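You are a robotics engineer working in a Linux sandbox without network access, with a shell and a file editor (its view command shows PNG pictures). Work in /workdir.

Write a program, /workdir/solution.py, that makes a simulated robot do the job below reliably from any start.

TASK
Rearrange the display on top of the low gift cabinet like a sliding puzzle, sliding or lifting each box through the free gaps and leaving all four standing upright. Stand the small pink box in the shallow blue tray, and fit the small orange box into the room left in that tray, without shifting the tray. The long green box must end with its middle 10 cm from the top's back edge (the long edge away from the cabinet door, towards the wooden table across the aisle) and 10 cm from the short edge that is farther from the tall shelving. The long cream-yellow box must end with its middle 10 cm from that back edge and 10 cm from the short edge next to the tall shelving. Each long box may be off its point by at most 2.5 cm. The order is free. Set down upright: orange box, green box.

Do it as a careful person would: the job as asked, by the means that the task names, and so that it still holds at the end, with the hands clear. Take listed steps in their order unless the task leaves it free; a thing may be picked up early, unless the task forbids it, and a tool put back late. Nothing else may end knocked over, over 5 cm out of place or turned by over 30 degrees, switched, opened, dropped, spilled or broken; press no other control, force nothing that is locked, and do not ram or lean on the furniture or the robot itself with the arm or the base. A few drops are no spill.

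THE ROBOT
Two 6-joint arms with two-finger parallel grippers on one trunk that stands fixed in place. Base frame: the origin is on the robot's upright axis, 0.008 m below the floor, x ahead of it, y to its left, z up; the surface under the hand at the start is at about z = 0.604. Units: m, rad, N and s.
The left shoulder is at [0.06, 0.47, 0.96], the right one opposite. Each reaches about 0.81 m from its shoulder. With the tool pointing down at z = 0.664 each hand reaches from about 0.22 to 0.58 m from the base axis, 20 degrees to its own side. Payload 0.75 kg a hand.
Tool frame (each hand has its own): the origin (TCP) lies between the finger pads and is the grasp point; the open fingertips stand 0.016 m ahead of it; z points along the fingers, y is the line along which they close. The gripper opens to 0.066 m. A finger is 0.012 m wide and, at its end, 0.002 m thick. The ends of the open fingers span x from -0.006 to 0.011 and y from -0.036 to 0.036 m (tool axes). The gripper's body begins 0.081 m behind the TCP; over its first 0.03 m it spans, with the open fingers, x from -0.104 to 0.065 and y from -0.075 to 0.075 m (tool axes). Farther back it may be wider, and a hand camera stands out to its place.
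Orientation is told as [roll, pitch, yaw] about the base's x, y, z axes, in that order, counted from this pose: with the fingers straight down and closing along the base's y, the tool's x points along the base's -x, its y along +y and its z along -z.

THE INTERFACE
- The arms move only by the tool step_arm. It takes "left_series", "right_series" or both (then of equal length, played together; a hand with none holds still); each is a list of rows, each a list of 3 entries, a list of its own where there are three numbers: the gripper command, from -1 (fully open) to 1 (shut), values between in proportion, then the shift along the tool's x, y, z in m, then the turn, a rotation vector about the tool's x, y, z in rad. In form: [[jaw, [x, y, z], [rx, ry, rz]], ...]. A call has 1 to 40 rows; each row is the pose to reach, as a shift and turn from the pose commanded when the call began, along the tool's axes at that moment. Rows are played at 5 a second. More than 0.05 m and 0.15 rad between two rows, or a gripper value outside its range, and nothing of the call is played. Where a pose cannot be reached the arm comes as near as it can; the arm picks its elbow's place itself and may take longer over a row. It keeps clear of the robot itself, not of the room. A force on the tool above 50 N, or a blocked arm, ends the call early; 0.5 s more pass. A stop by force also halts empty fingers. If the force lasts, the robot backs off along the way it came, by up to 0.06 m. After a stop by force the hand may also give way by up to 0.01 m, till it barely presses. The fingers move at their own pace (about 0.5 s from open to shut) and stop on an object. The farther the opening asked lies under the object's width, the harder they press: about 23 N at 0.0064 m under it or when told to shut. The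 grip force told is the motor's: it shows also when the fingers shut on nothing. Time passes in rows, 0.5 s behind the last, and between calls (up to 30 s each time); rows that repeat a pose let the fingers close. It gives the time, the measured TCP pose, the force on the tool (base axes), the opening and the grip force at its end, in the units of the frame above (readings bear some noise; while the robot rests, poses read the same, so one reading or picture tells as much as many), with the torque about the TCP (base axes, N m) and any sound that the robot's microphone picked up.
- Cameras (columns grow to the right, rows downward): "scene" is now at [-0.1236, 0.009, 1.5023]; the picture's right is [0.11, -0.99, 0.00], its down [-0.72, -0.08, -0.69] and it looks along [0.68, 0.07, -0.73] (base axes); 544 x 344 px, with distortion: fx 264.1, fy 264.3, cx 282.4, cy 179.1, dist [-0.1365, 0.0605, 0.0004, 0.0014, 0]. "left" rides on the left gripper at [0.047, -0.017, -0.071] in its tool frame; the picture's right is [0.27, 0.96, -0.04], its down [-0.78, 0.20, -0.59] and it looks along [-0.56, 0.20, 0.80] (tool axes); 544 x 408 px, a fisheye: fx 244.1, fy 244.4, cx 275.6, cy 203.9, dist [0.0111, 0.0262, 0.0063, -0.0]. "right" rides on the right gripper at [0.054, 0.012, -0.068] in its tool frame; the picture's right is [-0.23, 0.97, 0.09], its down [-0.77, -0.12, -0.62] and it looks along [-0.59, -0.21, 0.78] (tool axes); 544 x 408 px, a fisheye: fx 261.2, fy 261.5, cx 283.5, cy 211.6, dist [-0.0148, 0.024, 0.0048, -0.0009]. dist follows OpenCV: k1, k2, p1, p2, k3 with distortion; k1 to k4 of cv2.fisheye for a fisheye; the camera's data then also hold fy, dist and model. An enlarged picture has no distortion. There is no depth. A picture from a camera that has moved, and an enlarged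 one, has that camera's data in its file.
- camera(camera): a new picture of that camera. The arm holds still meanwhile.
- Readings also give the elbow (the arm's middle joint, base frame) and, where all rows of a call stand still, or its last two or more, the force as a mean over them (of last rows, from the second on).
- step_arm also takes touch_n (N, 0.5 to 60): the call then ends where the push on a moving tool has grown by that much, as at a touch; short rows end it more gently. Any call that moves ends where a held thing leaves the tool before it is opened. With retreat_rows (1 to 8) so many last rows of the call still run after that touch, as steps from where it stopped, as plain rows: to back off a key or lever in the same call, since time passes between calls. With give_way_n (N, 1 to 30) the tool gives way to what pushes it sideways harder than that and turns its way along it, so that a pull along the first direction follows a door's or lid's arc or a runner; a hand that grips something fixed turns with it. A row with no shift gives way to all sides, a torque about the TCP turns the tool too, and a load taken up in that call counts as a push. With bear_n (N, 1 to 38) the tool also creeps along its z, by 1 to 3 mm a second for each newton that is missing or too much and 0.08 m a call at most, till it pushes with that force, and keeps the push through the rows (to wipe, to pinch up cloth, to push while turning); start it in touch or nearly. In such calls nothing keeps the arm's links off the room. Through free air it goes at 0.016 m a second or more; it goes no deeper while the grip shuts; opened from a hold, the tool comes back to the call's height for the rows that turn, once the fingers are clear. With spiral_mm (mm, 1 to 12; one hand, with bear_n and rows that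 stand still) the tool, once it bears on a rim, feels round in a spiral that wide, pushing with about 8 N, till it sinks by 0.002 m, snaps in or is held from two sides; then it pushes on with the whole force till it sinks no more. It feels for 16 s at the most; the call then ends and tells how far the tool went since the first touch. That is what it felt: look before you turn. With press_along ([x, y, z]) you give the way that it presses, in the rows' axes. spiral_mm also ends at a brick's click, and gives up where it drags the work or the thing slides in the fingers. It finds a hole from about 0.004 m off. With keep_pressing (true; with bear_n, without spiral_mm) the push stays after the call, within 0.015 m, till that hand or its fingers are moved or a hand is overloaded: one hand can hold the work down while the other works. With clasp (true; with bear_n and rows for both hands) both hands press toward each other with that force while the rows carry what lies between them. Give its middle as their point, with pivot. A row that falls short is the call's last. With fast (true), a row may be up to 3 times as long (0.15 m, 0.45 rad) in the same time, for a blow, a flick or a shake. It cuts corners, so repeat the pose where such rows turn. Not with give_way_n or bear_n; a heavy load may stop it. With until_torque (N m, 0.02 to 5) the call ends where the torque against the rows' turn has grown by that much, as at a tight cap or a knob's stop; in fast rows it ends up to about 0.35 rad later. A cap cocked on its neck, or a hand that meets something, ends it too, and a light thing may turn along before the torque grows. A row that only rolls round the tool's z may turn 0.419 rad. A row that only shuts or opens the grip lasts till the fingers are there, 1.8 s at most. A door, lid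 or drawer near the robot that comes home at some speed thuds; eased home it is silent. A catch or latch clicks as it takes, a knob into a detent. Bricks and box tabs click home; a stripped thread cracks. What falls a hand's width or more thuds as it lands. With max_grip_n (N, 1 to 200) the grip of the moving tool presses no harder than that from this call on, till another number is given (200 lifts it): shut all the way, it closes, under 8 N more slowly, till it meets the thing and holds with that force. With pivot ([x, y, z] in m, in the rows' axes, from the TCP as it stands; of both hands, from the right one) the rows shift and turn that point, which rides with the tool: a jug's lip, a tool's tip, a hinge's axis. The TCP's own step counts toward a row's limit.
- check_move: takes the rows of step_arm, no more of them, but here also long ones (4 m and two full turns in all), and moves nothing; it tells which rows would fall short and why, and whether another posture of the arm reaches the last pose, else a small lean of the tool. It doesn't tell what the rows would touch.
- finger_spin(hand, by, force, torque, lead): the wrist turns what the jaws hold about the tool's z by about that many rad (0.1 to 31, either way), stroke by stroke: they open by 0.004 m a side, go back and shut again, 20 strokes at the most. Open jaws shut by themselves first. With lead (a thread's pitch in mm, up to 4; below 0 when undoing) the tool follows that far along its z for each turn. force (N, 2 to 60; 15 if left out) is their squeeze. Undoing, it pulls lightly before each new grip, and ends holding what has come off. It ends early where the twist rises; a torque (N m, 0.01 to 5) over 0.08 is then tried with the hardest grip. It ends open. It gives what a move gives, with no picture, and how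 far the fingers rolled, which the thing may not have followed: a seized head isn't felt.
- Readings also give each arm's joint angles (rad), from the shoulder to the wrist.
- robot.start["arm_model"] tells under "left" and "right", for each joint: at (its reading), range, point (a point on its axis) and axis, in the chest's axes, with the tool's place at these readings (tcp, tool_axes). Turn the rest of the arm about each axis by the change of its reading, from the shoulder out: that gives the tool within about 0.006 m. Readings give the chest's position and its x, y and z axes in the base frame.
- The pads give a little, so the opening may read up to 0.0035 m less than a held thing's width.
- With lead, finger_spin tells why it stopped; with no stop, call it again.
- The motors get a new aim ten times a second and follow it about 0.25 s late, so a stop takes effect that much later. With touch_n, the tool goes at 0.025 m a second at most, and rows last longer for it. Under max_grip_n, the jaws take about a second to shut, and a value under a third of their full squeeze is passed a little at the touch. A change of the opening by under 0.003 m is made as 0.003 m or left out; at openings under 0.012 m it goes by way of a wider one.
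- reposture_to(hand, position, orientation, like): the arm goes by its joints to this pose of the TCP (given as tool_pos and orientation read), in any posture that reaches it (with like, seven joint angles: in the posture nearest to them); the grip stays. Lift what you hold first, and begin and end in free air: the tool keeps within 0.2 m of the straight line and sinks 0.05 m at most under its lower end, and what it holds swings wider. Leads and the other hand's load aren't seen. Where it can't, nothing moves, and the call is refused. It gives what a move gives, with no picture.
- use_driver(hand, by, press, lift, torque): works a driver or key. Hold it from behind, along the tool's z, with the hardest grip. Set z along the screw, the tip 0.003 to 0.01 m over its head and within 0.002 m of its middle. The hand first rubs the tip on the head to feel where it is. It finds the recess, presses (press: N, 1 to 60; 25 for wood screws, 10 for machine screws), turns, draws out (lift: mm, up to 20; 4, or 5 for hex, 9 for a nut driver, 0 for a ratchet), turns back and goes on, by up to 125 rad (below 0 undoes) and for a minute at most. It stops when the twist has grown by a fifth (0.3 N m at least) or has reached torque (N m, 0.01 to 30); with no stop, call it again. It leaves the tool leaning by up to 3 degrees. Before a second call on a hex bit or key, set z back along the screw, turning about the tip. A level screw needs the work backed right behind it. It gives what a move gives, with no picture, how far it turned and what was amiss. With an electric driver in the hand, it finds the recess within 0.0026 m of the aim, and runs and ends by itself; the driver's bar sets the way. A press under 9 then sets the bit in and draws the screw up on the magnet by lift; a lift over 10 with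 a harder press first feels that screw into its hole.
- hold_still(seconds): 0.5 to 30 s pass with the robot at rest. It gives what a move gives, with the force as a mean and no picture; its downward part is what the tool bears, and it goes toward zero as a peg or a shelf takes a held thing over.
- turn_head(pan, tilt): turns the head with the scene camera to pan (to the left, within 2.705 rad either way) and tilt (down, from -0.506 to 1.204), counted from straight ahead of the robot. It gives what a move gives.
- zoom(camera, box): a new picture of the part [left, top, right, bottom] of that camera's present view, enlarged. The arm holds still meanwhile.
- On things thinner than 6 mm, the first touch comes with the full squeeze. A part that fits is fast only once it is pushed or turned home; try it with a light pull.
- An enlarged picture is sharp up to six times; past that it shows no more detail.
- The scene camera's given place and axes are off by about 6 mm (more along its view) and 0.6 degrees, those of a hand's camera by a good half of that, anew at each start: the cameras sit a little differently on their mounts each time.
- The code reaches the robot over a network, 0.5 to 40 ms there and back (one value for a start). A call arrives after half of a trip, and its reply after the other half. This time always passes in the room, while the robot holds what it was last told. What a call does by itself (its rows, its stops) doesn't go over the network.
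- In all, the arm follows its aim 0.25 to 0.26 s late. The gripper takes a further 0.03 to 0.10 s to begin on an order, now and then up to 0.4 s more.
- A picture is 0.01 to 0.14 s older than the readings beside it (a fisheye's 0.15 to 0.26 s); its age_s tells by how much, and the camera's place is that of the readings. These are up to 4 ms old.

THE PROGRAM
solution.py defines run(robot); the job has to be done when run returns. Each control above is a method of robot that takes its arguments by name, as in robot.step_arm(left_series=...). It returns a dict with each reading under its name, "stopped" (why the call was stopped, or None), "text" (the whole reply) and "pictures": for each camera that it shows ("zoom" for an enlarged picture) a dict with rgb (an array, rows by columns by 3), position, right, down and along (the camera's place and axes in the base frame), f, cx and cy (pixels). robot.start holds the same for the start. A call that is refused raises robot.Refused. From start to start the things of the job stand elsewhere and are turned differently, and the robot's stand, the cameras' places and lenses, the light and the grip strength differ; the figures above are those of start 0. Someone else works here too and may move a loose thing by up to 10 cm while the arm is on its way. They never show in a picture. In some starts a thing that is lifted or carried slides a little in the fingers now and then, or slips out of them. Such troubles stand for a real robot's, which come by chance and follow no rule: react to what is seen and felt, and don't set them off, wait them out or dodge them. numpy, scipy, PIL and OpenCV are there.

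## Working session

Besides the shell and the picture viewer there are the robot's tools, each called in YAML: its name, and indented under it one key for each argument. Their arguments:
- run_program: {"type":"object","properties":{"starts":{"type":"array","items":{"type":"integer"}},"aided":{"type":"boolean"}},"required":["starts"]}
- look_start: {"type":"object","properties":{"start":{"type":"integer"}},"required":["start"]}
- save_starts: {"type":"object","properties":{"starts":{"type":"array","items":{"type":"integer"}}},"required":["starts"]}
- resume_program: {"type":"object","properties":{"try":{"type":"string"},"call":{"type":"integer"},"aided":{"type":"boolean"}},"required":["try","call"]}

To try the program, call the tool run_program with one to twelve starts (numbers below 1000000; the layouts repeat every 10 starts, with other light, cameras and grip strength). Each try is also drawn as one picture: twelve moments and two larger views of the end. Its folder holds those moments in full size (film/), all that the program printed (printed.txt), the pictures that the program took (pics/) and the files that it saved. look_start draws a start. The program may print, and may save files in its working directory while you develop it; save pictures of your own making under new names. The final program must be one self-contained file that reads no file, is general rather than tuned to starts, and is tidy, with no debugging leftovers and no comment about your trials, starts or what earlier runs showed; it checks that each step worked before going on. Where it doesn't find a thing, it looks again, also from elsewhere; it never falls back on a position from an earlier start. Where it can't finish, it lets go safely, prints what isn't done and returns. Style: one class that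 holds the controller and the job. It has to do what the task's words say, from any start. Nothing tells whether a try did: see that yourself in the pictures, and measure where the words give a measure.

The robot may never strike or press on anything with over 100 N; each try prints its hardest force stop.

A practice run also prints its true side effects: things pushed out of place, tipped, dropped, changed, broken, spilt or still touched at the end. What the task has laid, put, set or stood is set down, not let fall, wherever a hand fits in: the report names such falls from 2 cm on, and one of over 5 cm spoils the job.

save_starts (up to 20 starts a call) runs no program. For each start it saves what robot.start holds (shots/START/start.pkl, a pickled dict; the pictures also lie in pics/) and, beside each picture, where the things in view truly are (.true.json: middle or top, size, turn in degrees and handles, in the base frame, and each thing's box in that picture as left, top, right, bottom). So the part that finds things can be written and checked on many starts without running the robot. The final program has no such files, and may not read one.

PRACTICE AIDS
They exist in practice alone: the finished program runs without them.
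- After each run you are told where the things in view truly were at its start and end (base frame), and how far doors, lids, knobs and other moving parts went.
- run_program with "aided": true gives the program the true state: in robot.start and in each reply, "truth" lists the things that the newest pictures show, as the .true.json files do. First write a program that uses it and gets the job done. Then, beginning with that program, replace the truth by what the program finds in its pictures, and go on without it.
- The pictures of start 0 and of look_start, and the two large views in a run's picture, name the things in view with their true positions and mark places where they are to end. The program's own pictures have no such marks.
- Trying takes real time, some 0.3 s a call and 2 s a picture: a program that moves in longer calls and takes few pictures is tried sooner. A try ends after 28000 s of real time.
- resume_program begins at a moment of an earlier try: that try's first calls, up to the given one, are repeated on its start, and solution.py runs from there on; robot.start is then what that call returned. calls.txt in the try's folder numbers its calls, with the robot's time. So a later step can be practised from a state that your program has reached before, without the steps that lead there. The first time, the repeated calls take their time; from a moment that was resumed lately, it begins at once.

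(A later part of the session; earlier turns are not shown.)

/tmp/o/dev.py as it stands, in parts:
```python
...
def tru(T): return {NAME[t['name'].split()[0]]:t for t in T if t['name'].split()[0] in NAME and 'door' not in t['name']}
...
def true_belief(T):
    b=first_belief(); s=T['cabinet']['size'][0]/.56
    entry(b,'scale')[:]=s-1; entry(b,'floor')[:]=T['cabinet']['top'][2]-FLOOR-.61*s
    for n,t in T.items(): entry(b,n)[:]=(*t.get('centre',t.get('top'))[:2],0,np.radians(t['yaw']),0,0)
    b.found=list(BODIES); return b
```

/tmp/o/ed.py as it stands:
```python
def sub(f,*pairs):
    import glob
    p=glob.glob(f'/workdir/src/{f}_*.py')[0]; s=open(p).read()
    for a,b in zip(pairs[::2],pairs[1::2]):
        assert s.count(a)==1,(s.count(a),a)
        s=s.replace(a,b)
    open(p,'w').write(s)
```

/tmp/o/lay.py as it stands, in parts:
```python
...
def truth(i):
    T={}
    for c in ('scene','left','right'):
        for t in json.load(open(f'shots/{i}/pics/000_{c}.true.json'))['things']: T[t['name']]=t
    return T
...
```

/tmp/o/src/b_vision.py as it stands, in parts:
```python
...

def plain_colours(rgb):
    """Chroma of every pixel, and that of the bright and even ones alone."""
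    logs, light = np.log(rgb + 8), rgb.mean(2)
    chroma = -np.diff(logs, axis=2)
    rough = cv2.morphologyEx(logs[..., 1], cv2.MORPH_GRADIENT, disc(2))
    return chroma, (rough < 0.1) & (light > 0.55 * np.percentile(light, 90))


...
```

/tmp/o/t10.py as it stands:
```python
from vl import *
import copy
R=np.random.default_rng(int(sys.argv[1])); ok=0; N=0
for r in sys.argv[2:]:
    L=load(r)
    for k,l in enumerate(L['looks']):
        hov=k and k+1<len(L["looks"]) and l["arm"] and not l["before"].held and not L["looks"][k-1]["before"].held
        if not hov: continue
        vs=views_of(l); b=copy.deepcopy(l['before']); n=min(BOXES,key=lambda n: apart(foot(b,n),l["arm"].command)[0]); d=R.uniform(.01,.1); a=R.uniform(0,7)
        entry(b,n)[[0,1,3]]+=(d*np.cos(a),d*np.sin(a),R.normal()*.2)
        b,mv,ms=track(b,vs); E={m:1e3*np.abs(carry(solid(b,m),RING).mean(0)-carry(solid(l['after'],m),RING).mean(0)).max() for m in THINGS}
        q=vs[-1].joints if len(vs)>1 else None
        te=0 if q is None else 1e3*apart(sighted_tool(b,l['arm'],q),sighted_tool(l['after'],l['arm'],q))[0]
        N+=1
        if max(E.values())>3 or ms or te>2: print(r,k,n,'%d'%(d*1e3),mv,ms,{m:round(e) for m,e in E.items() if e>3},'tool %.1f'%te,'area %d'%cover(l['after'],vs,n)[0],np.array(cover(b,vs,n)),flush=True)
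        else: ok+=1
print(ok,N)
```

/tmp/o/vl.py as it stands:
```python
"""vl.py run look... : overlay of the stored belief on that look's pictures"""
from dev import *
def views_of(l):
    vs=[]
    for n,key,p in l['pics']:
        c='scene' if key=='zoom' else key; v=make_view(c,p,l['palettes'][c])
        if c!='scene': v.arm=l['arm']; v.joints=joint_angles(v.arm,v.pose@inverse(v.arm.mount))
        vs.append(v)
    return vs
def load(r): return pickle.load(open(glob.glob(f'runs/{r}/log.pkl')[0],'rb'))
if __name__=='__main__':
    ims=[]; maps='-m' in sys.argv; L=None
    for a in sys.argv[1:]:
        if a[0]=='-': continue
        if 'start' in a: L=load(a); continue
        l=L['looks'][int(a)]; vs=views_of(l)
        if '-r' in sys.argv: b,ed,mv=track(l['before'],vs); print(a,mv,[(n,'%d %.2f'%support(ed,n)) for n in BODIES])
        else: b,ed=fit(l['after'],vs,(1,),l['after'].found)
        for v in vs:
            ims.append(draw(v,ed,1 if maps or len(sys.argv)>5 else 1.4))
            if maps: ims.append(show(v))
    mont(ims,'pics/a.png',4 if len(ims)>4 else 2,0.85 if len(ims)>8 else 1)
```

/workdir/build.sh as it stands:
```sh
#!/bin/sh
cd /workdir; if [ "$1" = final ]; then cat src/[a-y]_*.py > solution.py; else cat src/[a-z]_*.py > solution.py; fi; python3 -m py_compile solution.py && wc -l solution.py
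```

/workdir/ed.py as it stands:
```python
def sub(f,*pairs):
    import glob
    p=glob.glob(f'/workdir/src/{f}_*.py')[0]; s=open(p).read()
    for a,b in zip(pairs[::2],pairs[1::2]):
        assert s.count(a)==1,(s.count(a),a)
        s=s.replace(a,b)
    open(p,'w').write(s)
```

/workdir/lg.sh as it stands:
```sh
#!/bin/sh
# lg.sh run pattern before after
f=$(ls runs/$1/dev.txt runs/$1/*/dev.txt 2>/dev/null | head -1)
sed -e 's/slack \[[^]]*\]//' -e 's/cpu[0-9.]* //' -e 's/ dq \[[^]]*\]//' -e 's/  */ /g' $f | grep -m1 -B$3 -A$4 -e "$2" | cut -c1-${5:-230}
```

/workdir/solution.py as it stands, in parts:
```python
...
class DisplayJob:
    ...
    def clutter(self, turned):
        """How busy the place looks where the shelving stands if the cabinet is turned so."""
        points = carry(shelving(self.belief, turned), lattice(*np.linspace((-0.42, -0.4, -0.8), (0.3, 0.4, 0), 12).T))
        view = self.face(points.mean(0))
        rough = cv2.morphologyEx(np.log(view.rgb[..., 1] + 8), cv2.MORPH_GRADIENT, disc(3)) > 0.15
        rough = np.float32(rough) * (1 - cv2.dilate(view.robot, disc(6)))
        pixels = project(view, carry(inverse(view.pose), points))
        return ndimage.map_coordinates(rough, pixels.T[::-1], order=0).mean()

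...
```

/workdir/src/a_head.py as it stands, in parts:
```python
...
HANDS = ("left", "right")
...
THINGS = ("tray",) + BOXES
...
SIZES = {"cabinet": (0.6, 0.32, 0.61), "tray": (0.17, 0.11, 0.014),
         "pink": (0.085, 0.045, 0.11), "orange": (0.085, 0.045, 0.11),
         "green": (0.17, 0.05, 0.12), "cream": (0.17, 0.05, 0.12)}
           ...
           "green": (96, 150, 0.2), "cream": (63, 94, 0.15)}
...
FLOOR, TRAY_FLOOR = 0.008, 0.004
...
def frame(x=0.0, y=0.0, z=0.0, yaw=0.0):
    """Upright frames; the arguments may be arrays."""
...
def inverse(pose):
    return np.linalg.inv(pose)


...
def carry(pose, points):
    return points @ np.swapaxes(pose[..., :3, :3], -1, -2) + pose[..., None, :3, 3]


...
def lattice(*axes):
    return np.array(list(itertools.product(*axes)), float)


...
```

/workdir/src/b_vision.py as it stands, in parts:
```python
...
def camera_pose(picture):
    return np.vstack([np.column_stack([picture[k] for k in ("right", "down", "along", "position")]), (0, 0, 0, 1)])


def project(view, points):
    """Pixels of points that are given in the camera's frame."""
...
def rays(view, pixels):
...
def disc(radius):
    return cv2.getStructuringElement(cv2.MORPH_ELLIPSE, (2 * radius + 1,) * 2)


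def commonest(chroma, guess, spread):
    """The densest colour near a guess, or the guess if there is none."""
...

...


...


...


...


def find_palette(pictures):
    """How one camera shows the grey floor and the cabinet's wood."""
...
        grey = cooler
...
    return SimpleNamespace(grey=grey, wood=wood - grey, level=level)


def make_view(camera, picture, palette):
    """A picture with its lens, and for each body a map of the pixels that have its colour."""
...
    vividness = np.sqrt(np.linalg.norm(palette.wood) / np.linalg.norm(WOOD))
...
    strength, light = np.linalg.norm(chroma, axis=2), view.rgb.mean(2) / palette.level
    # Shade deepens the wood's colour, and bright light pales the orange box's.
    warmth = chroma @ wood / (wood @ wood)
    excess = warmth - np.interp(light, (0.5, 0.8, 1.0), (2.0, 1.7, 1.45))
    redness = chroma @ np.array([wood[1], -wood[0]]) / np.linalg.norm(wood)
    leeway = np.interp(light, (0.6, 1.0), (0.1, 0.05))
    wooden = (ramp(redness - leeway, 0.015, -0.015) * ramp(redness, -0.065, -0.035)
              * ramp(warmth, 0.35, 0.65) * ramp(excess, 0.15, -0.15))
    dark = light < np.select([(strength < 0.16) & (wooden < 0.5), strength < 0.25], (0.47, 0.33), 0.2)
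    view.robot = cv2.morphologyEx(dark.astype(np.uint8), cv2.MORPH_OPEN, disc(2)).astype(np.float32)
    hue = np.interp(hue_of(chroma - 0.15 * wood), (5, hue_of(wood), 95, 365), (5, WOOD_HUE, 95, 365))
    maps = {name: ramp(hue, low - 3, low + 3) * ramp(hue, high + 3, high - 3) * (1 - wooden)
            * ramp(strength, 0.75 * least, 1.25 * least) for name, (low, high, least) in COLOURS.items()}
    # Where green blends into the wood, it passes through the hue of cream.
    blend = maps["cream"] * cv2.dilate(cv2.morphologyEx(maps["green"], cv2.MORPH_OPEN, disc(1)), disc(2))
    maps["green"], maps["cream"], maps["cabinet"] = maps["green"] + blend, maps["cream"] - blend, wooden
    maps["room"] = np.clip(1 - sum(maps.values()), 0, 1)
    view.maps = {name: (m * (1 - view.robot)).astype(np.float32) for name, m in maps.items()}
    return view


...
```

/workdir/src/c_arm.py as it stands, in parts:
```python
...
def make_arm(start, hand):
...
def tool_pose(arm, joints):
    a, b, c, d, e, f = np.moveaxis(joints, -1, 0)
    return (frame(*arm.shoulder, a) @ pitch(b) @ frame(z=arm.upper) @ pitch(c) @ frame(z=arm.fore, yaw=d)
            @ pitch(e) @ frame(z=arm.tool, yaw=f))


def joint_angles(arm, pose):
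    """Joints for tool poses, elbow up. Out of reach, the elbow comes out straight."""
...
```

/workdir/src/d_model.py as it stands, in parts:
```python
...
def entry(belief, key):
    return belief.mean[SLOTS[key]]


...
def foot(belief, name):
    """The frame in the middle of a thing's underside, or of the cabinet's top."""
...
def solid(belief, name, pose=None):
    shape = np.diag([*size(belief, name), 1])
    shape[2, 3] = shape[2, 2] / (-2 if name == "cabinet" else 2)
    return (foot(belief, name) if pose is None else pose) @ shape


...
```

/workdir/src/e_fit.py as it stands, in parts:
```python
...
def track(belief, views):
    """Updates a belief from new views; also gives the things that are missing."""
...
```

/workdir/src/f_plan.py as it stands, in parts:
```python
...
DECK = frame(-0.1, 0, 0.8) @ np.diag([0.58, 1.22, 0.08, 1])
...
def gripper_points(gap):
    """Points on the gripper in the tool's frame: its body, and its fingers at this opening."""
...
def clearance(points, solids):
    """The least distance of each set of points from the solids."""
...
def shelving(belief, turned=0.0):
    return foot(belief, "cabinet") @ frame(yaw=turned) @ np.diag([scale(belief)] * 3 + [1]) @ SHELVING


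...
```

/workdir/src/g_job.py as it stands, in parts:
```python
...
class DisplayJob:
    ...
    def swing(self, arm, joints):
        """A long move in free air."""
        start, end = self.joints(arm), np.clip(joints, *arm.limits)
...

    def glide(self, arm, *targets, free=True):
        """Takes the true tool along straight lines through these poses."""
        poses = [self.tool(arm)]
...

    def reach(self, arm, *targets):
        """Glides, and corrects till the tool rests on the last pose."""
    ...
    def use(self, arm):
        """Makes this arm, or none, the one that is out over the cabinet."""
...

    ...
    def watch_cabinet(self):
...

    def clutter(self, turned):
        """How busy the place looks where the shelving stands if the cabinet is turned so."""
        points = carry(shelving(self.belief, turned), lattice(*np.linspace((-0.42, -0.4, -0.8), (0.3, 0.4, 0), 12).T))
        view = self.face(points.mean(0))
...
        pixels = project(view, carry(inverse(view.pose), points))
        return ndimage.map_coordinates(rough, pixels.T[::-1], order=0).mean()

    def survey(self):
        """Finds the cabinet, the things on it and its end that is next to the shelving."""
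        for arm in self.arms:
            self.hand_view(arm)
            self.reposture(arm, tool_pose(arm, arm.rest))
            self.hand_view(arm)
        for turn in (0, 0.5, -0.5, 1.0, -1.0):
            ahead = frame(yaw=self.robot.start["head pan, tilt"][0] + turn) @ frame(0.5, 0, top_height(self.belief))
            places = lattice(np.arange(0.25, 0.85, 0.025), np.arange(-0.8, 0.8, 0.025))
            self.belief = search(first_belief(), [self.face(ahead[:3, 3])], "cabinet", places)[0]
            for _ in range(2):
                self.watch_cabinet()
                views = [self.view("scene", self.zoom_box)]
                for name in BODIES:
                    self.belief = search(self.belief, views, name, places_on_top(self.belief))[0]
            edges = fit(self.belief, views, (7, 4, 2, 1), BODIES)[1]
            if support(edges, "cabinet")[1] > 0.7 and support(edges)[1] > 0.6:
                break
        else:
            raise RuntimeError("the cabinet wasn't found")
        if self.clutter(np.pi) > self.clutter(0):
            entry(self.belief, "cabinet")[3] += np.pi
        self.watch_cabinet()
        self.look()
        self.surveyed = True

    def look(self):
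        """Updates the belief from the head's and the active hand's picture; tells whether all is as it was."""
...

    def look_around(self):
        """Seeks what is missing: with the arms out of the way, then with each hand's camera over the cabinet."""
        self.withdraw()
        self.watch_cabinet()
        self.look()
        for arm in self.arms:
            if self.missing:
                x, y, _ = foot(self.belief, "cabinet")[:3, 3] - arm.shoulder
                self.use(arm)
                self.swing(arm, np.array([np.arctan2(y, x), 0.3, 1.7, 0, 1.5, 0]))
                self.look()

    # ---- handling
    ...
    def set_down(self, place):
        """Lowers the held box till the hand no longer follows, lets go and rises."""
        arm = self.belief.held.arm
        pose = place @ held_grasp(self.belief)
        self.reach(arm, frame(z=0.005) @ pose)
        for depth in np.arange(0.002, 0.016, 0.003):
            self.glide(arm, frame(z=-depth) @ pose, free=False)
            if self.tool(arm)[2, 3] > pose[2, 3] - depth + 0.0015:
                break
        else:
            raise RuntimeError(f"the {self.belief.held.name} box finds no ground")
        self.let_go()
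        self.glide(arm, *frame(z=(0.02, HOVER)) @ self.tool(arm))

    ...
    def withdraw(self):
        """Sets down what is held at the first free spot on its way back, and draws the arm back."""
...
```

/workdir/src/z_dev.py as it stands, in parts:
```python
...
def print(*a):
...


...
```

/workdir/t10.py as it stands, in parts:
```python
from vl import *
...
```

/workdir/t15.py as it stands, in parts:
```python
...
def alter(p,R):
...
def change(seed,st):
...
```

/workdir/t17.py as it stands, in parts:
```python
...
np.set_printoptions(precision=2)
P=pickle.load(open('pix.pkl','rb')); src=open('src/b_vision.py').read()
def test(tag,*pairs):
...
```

View /workdir/pics/a.png

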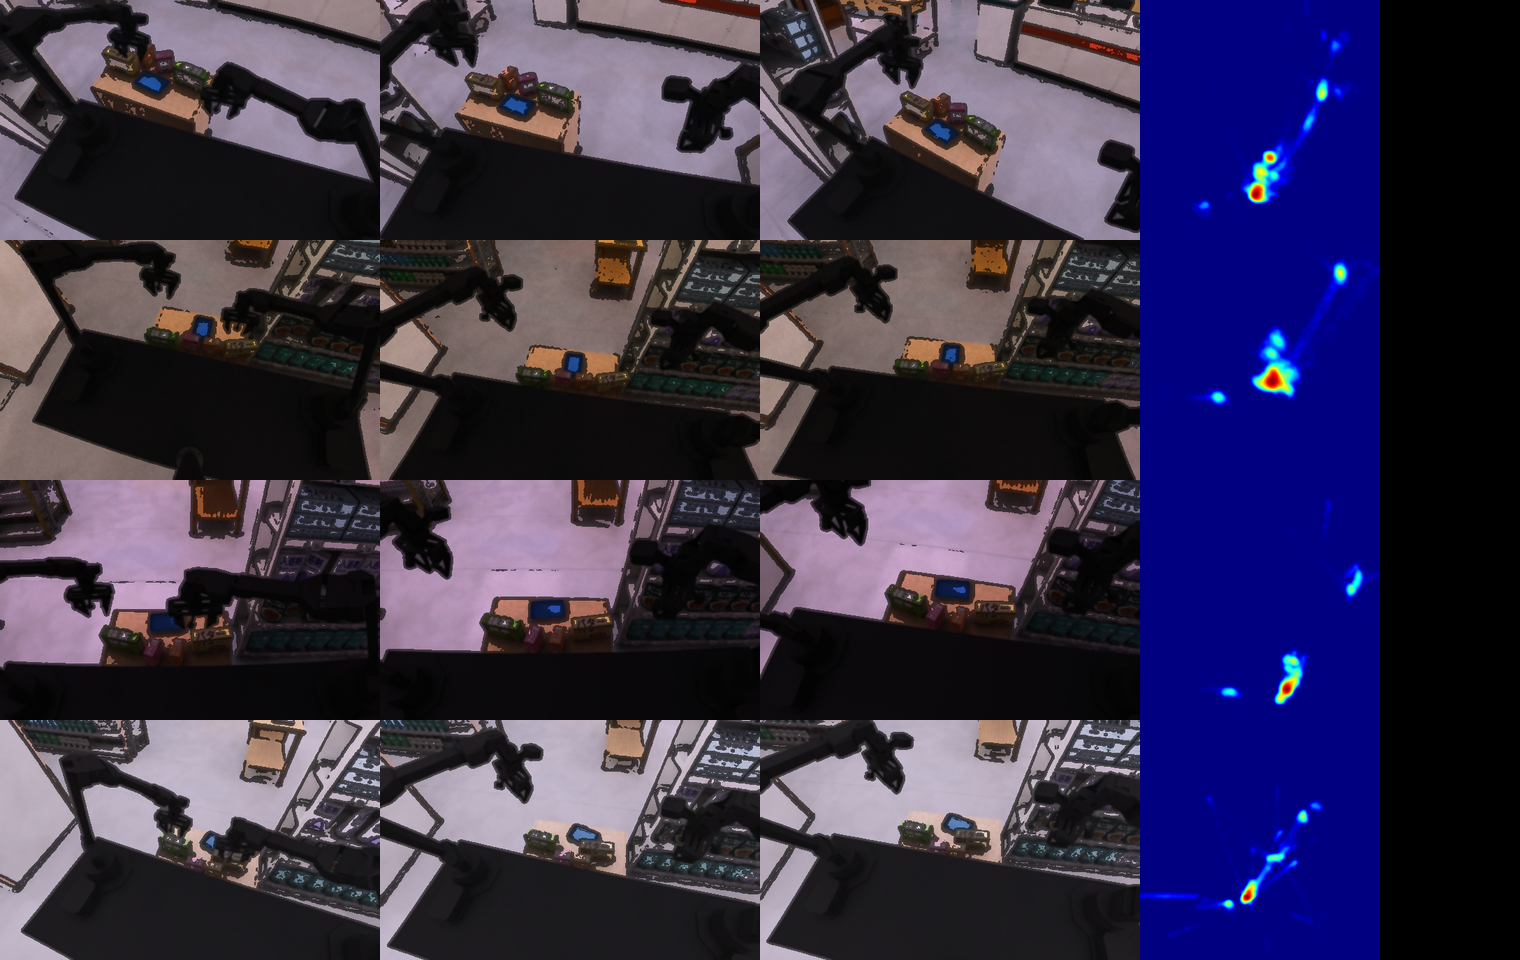

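```bash
cd /workdir && export OMP_NUM_THREADS=1 && python3 - <<'E'
from ed import sub
s=open('src/b_vision.py').read()
a=s.index('def plain_colours'); b=s.index('    # Shade deepens')
s=s[:a]+'''def chroma_of(rgb):
    return -np.diff(np.log(rgb + 8), axis=-1)


def roughness(rgb, radius):
    return cv2.morphologyEx(np.log(rgb[..., 1] + 8), cv2.MORPH_GRADIENT, disc(radius))


def bare_view(picture):
    """A picture with its camera's pose and lens."""
    fisheye = np.r_[np.array(picture["dist"])[::-1], 1.0] if picture.get("model") == "fisheye" else None
    return SimpleNamespace(rgb=cv2.GaussianBlur(np.asarray(picture["rgb"], np.float32), (0, 0), 0.8),
                           pose=camera_pose(picture), centre=np.array([picture["cx"], picture["cy"]]),
                           focus=np.array([picture["f"], picture.get("fy", picture["f"])]), fisheye=fisheye)


def plain_pixels(picture):
    """The colours of a picture's bright and even pixels: of all, and of those that look down within reach."""
    view = bare_view(picture)
    light = view.rgb.mean(2)
    plain = (roughness(view.rgb, 2) < 0.11) & (light > 0.55 * np.percentile(light, 90))
    eye, sights = view.pose[:3, 3], rays(view, np.argwhere(plain)[:, ::-1]) @ view.pose[:3, :3].T
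    spots = eye + sights * (SIZES["cabinet"][2] - eye[2]) / np.minimum(sights[:, 2:], -1e-3)
    return view.rgb[plain], view.rgb[plain][np.linalg.norm(spots[:, :2], axis=1) < 0.9]


def find_palette(pictures):
    """How one camera shows the grey floor and the cabinet's wood."""
    everywhere, near = map(np.vstack, zip(*map(plain_pixels, pictures)))
    grey = commonest(chroma_of(everywhere), (0.0, -0.03), 0.22)
    # Where wood fills most of the view, the floor is the cooler of two common colours.
    cooler = commonest(chroma_of(everywhere), grey - WOOD, 0.11)
    if np.mean(np.linalg.norm(chroma_of(everywhere) - cooler, axis=1) < 0.03) > 0.08:
        grey = cooler
    wood = commonest(chroma_of(near), grey + 1.15 * WOOD, 0.145)
    wooden = near[np.linalg.norm(chroma_of(near) - wood, axis=1) < 0.04]
    level = np.percentile((wooden if len(wooden) > 300 else everywhere).mean(1), 75)
    return SimpleNamespace(grey=grey, wood=wood - grey, level=level)


def make_view(camera, picture, palette):
    """A picture with its lens, and for each body a map of the pixels that have its colour."""
    view = SimpleNamespace(camera=camera, **vars(bare_view(picture)))
    vividness = np.sqrt(np.linalg.norm(palette.wood) / np.linalg.norm(WOOD))
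    chroma, wood = (chroma_of(view.rgb) - palette.grey) / vividness, palette.wood / vividness
    strength, light = np.linalg.norm(chroma, axis=2), view.rgb.mean(2) / palette.level
'''+s[b:]
open('src/b_vision.py','w').write(s)
sub('a', "WOOD, WOOD_HUE = (0.145, 0.18), 55", "WOOD, WOOD_HUE = np.float32([0.155, 0.18]), 55")
sub('g', '''        rough = cv2.morphologyEx(np.log(view.rgb[..., 1] + 8), cv2.MORPH_GRADIENT, disc(3)) > 0.15
        rough = np.float32(rough) * (1 - cv2.dilate(view.robot, disc(6)))
''','''        rough = (roughness(view.rgb, 3) > 0.15) * (1 - cv2.dilate(view.robot, disc(6)))
''')
E
cat > mkpal.py <<'E'
from vl import *
import os
S=pickle.load(open('survey.pkl','rb')); out=pickle.load(open('pal.pkl','rb')) if os.path.exists('pal.pkl') else {}
for st,D in S.items():
    if (st,'scene') in out: continue
    L=load(D['run']); out[st,'scene']=([D['start']]+[p for k,p in D['pics'][:2]],L['looks'][-1]['palettes']['scene'])
    for h in HANDS:
        ps=[p for l in L['looks'] for n,k,p in l['pics'] if k==h][:2]
        if ps: out[st,h]=([L['start']['pictures'][h]]+ps,L['looks'][-1]['palettes'][h])
pickle.dump(out,open('pal.pkl','wb'))
E
python3 mkpal.py; cat > t18.py <<'E'
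from t15 import *
np.set_printoptions(precision=2)
P=pickle.load(open('pal.pkl','rb')); N=0
for (st,c),(ps,old) in P.items():
    new=find_palette(ps); two=find_palette(ps[:2])
    for tag,x in (('old',old),('two',two)):
        if np.abs(x.grey-new.grey).max()>.03 or np.abs(x.wood-new.wood).max()>.035 or abs(np.log(x.level/new.level))>.15: print(st,c,tag,x.grey,x.wood,int(x.level),'new',new.grey,new.wood,int(new.level))
    for seed in range(1,5):
        R=change(seed,st); x=find_palette([alter(p,R) for p in ps]); N+=1
        if np.abs(x.wood/R[1]/R[2]-new.wood).max()>.05: print('   aug',seed,st,c,x.grey,x.wood,new.wood*R[1]*R[2],int(x.level))
print(N)
E
time python3 t18.py
```

```text
   aug 4 10 right [-0.01  0.01] [0.07 0.26] [0.14 0.24] 217
   aug 4 11 scene [ 0.21 -0.1 ] [0.19 0.23] [0.23 0.34] 137
   aug 4 11 left [ 0.12 -0.15] [0.22 0.28] [0.23 0.38] 153
12 left old [ 0.02 -0.01] [0.11 0.16] 201 new [ 0.02 -0.01] [0.14 0.16] 181
12 left two [ 0.02 -0.01] [0.11 0.16] 192 new [ 0.02 -0.01] [0.14 0.16] 181
13 left two [-0.01  0.08] [0.14 0.23] 210 new [-0.01  0.08] [0.11 0.21] 220
   aug 1 13 left [0.01 0.08] [0.17 0.29] [0.11 0.22] 202
   aug 4 13 left [-0.02  0.09] [0.04 0.21] [0.1 0.2] 231
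17 left old [0.06 0.  ] [0.13 0.18] 185 new [0.07 0.01] [0.1  0.16] 196
   aug 1 19 left [0.05 0.18] [0.29 0.18] [0.16 0.18] 186
   aug 4 19 left [0.1  0.09] [0.06 0.16] [0.13 0.15] 216
27 right old [0.07 0.04] [0.16 0.27] 156 new [0.07 0.04] [0.18 0.31] 145
   aug 3 36 left [-0.01  0.11] [0.13 0.19] [0.24 0.23] 159
344
real	0m51.253s
user	0m47.784s
sys	0m3.451s
```

```bash
cd /workdir && export OMP_NUM_THREADS=1 && python3 - <<'E'
from ed import sub
sub('g', '''        self.watch_cabinet()
        self.look()
        self.surveyed = True
''','''        self.surveyed = True
        self.look_around()
''','''        """Seeks what is missing: with the arms out of the way, then with each hand's camera over the cabinet."""
        self.withdraw()
        self.watch_cabinet()
        self.look()
        for arm in self.arms:
            if self.missing:
                x, y, _ = foot(self.belief, "cabinet")[:3, 3] - arm.shoulder
                self.use(arm)
                self.swing(arm, np.array([np.arctan2(y, x), 0.3, 1.7, 0, 1.5, 0]))
                self.look()
''','''        """Looks with the arms out of the way, then from the nearer hand and, if a thing is missing, the other one."""
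        self.withdraw()
        self.watch_cabinet()
        self.look()
        middle = foot(self.belief, "cabinet")[:3, 3]
        for arm in sorted(self.arms, key=lambda arm: np.linalg.norm(middle - arm.shoulder)):
            x, y, _ = middle - arm.shoulder
            self.use(arm)
            self.swing(arm, np.array([np.arctan2(y, x), 0.3, 1.7, 0, 1.5, 0]))
            self.look()
            if not self.missing:
                break
''', "np.arange(0.002, 0.016, 0.003)", "np.arange(0.002, 0.035, 0.003)")
E
cat > t19.py <<'E'
from t2 import *
np.set_printoptions(precision=2)
for q in ([0.3,1.7,1.5],[0.2,1.6,1.2],[0.15,1.6,1.0],[0.1,1.6,0.9]):
  out=[]
  for st in range(10):
    S=pickle.load(open(f'shots/{st}/start.pkl','rb')); b=true_belief(tru(lay.truth(st).values())); m=foot(b,'cabinet')[:3,3]; row=[]
    for arm in sorted([make_arm(S,h) for h in HANDS],key=lambda a: np.linalg.norm(m-a.shoulder)):
        x,y,_=m-arm.shoulder; T=tool_pose(arm,np.array([np.arctan2(y,x),q[0],q[1],0,q[2],0])); v=make_view(arm.hand,S['pictures'][arm.hand],find_palette([S['pictures'][arm.hand]]))
        pts=carry(inverse(T@arm.mount)@solid(b,'cabinet'),lattice(np.linspace(-.45,.45,9),np.linspace(-.4,.4,5),(.5,.68))); px=project(v,pts)
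        seen=ndimage.map_coordinates(1-v.robot,px.T[::-1],order=0).mean()
        row+=[T[2,3]-m[2]-.13,clearance(carry(T,np.vstack(gripper_points(.066))),[DECK,shelving(b)]),seen]
    out.append(row)
  print(q,'min',np.min(out,0),'mean',np.mean(out,0))
E
python3 t19.py; cat > t20.py <<'E'
from vl import *
for r in sys.argv[1:]:
    L=load(r); p=None
    for k,l in enumerate(L['looks']):
        t=l['truth']['tray']; c=np.r_[np.array(t['centre'][:2])*1e3,t['yaw']]
        if p is not None and np.abs(c-p).max()>1.2: print(r,'look',k,'#',l['n'],c-p)
        p=c
E
python3 t20.py 022_start39 015_start29 013_start13 022_start31 022_start16 022_start32
```

```text
[0.3, 1.7, 1.5] min [0.16 0.08 0.67 0.16 0.08 0.26] mean [0.21 0.09 0.83 0.21 0.08 0.82]
[0.2, 1.6, 1.2] min [0.21 0.14 0.68 0.21 0.12 0.81] mean [0.26 0.15 0.87 0.26 0.13 0.9 ]
[0.15, 1.6, 1.0] min [0.24 0.17 0.49 0.24 0.12 0.83] mean [0.29 0.18 0.77 0.29 0.16 0.92]
[0.1, 1.6, 0.9] min [0.27 0.2  0.3  0.27 0.12 0.8 ] mean [0.32 0.2  0.57 0.32 0.19 0.86]
022_start39 look 21 # 108 [ 2. -2.  0.]
015_start29 look 28 # 129 [ 2. -2.  0.]
013_start13 look 15 # 80 [3. 2. 0.]
```

```bash
cd /workdir && ./lg.sh 022_start39 "look21" 13 0 200; echo; ./lg.sh 015_start29 "look28" 11 0 200; echo;  ./lg.sh 013_start13 "look15" 11 0 200; python3 vl.py 022_start39 20 21 015_start29 27 28
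```

```text
 drive #93 l 3 err [ 0.3 -1.1 0.2] F [11.0, -10.7, -13.3]
 look18 #95 t151 cab 95/100 tra 96/31 pin 96/133 ora 80/130 gre 98/76 cre 67/104 hand 84/301 HELD [-21. 0.1] depth 18.3 lean 9.7 side 0.5 twist 0.1 gap -6.1 
STEP pink left held lean 10 grasp [-21. 0.1 84.9] goal [507.9 127.7 575.2] -86 vias 2 cost 1.03
 drive #96 l 25 err [-1.4 0.6 0.2] F [-18.4, 11.6, 5.8]
 look19 #98 t160 cab 96/104 tra 94/84 pin 100/147 ora 88/76 gre 67/99 cre 79/74 hand 87/267 HELD [-20.9 -0.3] depth 18.3 lean 10.0 side 0.3 twist 0.2 gap -6.1 
STEP pink left held lean 10 grasp [-20.9 -0.3 84.8] goal [507.8 127.7 575.3] -86 vias 0 cost 0.48
 drive #99 l 2 err [-0.5 -0.5 -0.1] F [-18.1, 11.0, 7.9]
 look20 #101 t162 cab 95/96 tra 100/87 pin 97/147 ora 87/73 gre 71/92 cre 79/74 hand 88/259 HELD [-20.7 0.3] depth 18.4 lean 9.7 side 0.2 twist 0.2 gap -6.1 
 drive #102 l 1 err [ 0.5 -0.1 -0.1] F [-14.4, 10.5, 8.2]
 drive #103 l 1 DOWN err [0.1 0.1 1.5] F [-17.7, 11.5, 10.9]
 drive #104 l 1 DOWN err [ 2.2 -1.7 4.3] F [-19.2, 12.5, 12.6]
 jaws #105 52.9 -> 52.7, 0.0 N
 drive #106 l 10 err [-0.5 -0.1 0.4] F [-1.5, 1.3, -9.1]
 look21 #108 t172 cab 97/130 tra 87/96 pin 95/109 ora 90/70 gre 70/151 cre 79/94 hand 82/326 

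 look25 #117 t181 cab 96/94 tra 90/11 pin 77/22 ora 88/118 gre 91/101 cre 74/70 hand 90/199 HELD [ 2.6 -0.5] depth 19.2 lean 0.4 side 0.0 twist -0.5 gap -6.2 
STEP orange left held lean 0 grasp [ 2.6 -0.5 83.2] goal [431.5 120.6 575.5] -86 vias 0 cost 1.05
 drive #118 l 21 err [ 1. -1.4 1.5] F [-15.3, 13.9, 5.3]
 look26 #120 t188 cab 98/86 tra 95/82 pin 85/63 ora 78/138 gre 69/102 cre 69/104 hand 74/291 HELD [ 2.6 -0.3] depth 19.6 lean 0.4 side 0.1 twist -0.5 gap -6.2 
STEP orange left held lean 0 grasp [ 2.6 -0.3 82.8] goal [431.2 120.3 575.6] -87 vias 0 cost 0.57
 drive #121 l 3 err [-0.5 -0.1 1.1] F [-13.6, 13.8, 7.2]
 look27 #123 t191 cab 98/81 tra 95/85 pin 81/65 ora 78/125 gre 62/105 cre 64/96 hand 71/301 HELD [ 2.2 -0.3] depth 19.8 lean 0.3 side 0.1 twist -0.6 gap -6.2 
 drive #124 l 1 err [-0.8 0.2 -0.1] F [-14.5, 12.9, 7.9]
 drive #125 l 1 DOWN err [ 1. -1.7 3. ] F [-13.2, 11.9, 10.6]
 jaws #126 53.0 -> 52.8, 0.0 N
 drive #127 l 10 err [-0.1 0.1 -0.5] F [-2.1, 1.5, -9.4]
 look28 #129 t200 cab 97/100 tra 80/73 pin 88/86 ora 85/104 gre 75/97 cre 69/144 hand 78/307 
```

View /workdir/pics/a.png

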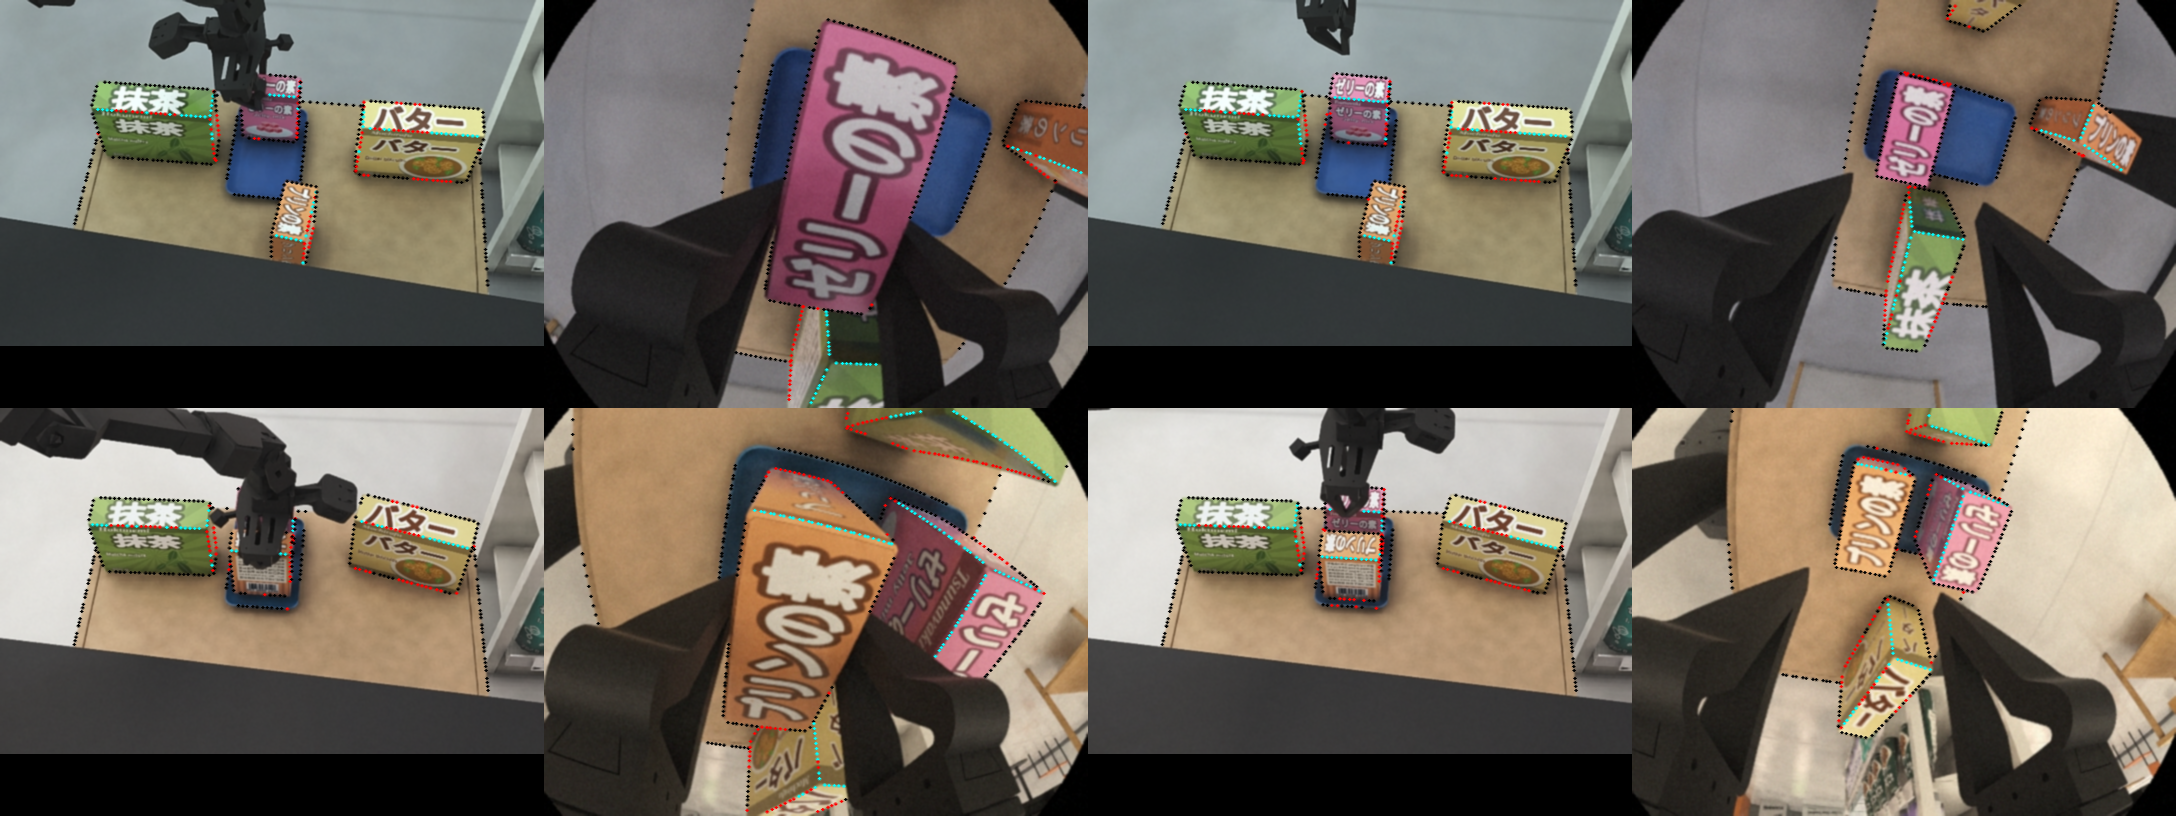

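```bash
cd /workdir && export OMP_NUM_THREADS=1 && python3 - <<'E'
from ed import sub
open('src/c_arm.py','a').write('''

def lowered(arm, pose, depth):
    """A pose that much lower. The millimetres round the touch are the shoulder's alone, so nothing is dragged."""
    near = np.clip(depth, -0.005, 0.005)
    joints = joint_angles(arm, frame(z=near - depth) @ pose)
    joints[1] += near / np.linalg.norm(pose[:2, 3] - arm.shoulder[:2])
    return tool_pose(arm, joints)
''')
sub('g', "self.reach(arm, frame(z=0.005) @ pose)", "self.reach(arm, lowered(arm, pose, -0.005))",
 "self.glide(arm, frame(z=-depth) @ pose, free=False)", "self.glide(arm, lowered(arm, pose, depth), free=False)",
 "0.3, 1.7, 0, 1.5, 0]", "0.2, 1.6, 0, 1.25, 0]")
E
cat > t21.py <<'E'
"""held-box tracking: re-track each held look, also with an injected slide"""
from vl import *
import copy
R=np.random.default_rng(0); N=bad=0
for r in sys.argv[1:]:
    L=load(r)
    for k,l in enumerate(L['looks']):
        h=l['before'].held
        if not h or not L['looks'][k-1]['before'].held or L['looks'][k-2]['before'].held: continue
        vs=views_of(l); T=l['truth']
        for slide in (0,R.uniform(.005,.016)):
            b=copy.deepcopy(l['before']); b.dropped=None; entry(b,h.name)[2]-=slide
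            b,ms=track(b,vs); d={n:solid(b,n)[:3,3]-T[n]['centre'] for n in THINGS}; e=1e3*(d[h.name]-np.median([d[n] for n in THINGS if n!=h.name],0)); N+=1
            if np.abs(e).max()>3 or ms: bad+=1; print(r,k,h.name,'%d'%(slide*1e3),e,ms,flush=True)
print(bad,N)
E
time (python3 t21.py 022_start{37,12,16,22,26,30,31,32,33} > /tmp/a.txt & python3 t21.py 022_start{35,39} 015_start{14,15,20,21,24,25,27,29} > /tmp/b.txt; wait; cat /tmp/a.txt /tmp/b.txt)
```

```text
022_start12 23 cream 15 [-6.3  0.2 10.7] []
022_start16 12 green 0 [ 1.9 -4.2 -0.2] []
022_start16 12 green 15 [ 1.9 -4.   0. ] []
022_start16 19 cream 0 [-3.5  0.8  0.2] []
022_start16 19 cream 13 [-3.5  0.8  0.2] []
022_start31 13 orange 9 [-2.3 -0.3  3.4] []
022_start33 5 green 0 [-3.6  1.7  0. ] []
022_start33 5 green 6 [-3.6  1.7  0. ] []
8 72
015_start14 19 green 0 [-3.1 -0.9  0.2] []
015_start14 19 green 13 [-3.1 -0.9  0.3] []
015_start21 8 green 0 [-4.1  2.2  0.8] []
015_start21 8 green 5 [-4.1  2.2  0.8] []
4 80
real	2m9.013s
user	3m13.660s
sys	0m15.007s
```

```bash
cd /workdir && export OMP_NUM_THREADS=1 && ./build.sh && python3 -m pyflakes solution.py 2>&1 | head; time (python3 t10.py 1 022_start{30,31,35,39} > /tmp/a.txt & python3 t15.py 0 2 > /tmp/b.txt; wait; cat /tmp/a.txt /tmp/b.txt)
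```

```text
1405 solution.py
python3.13: No module named pyflakes
52 52
0 36 [] {'cream': array([-13.5,  11.6, -21.2])} 1.00 0.75
1 36 [] {'cream': array([-12.5,  11.2, -20.8])} 0.99 0.74
2 64
real	3m57.967s
user	5m0.417s
sys	0m33.005s
```

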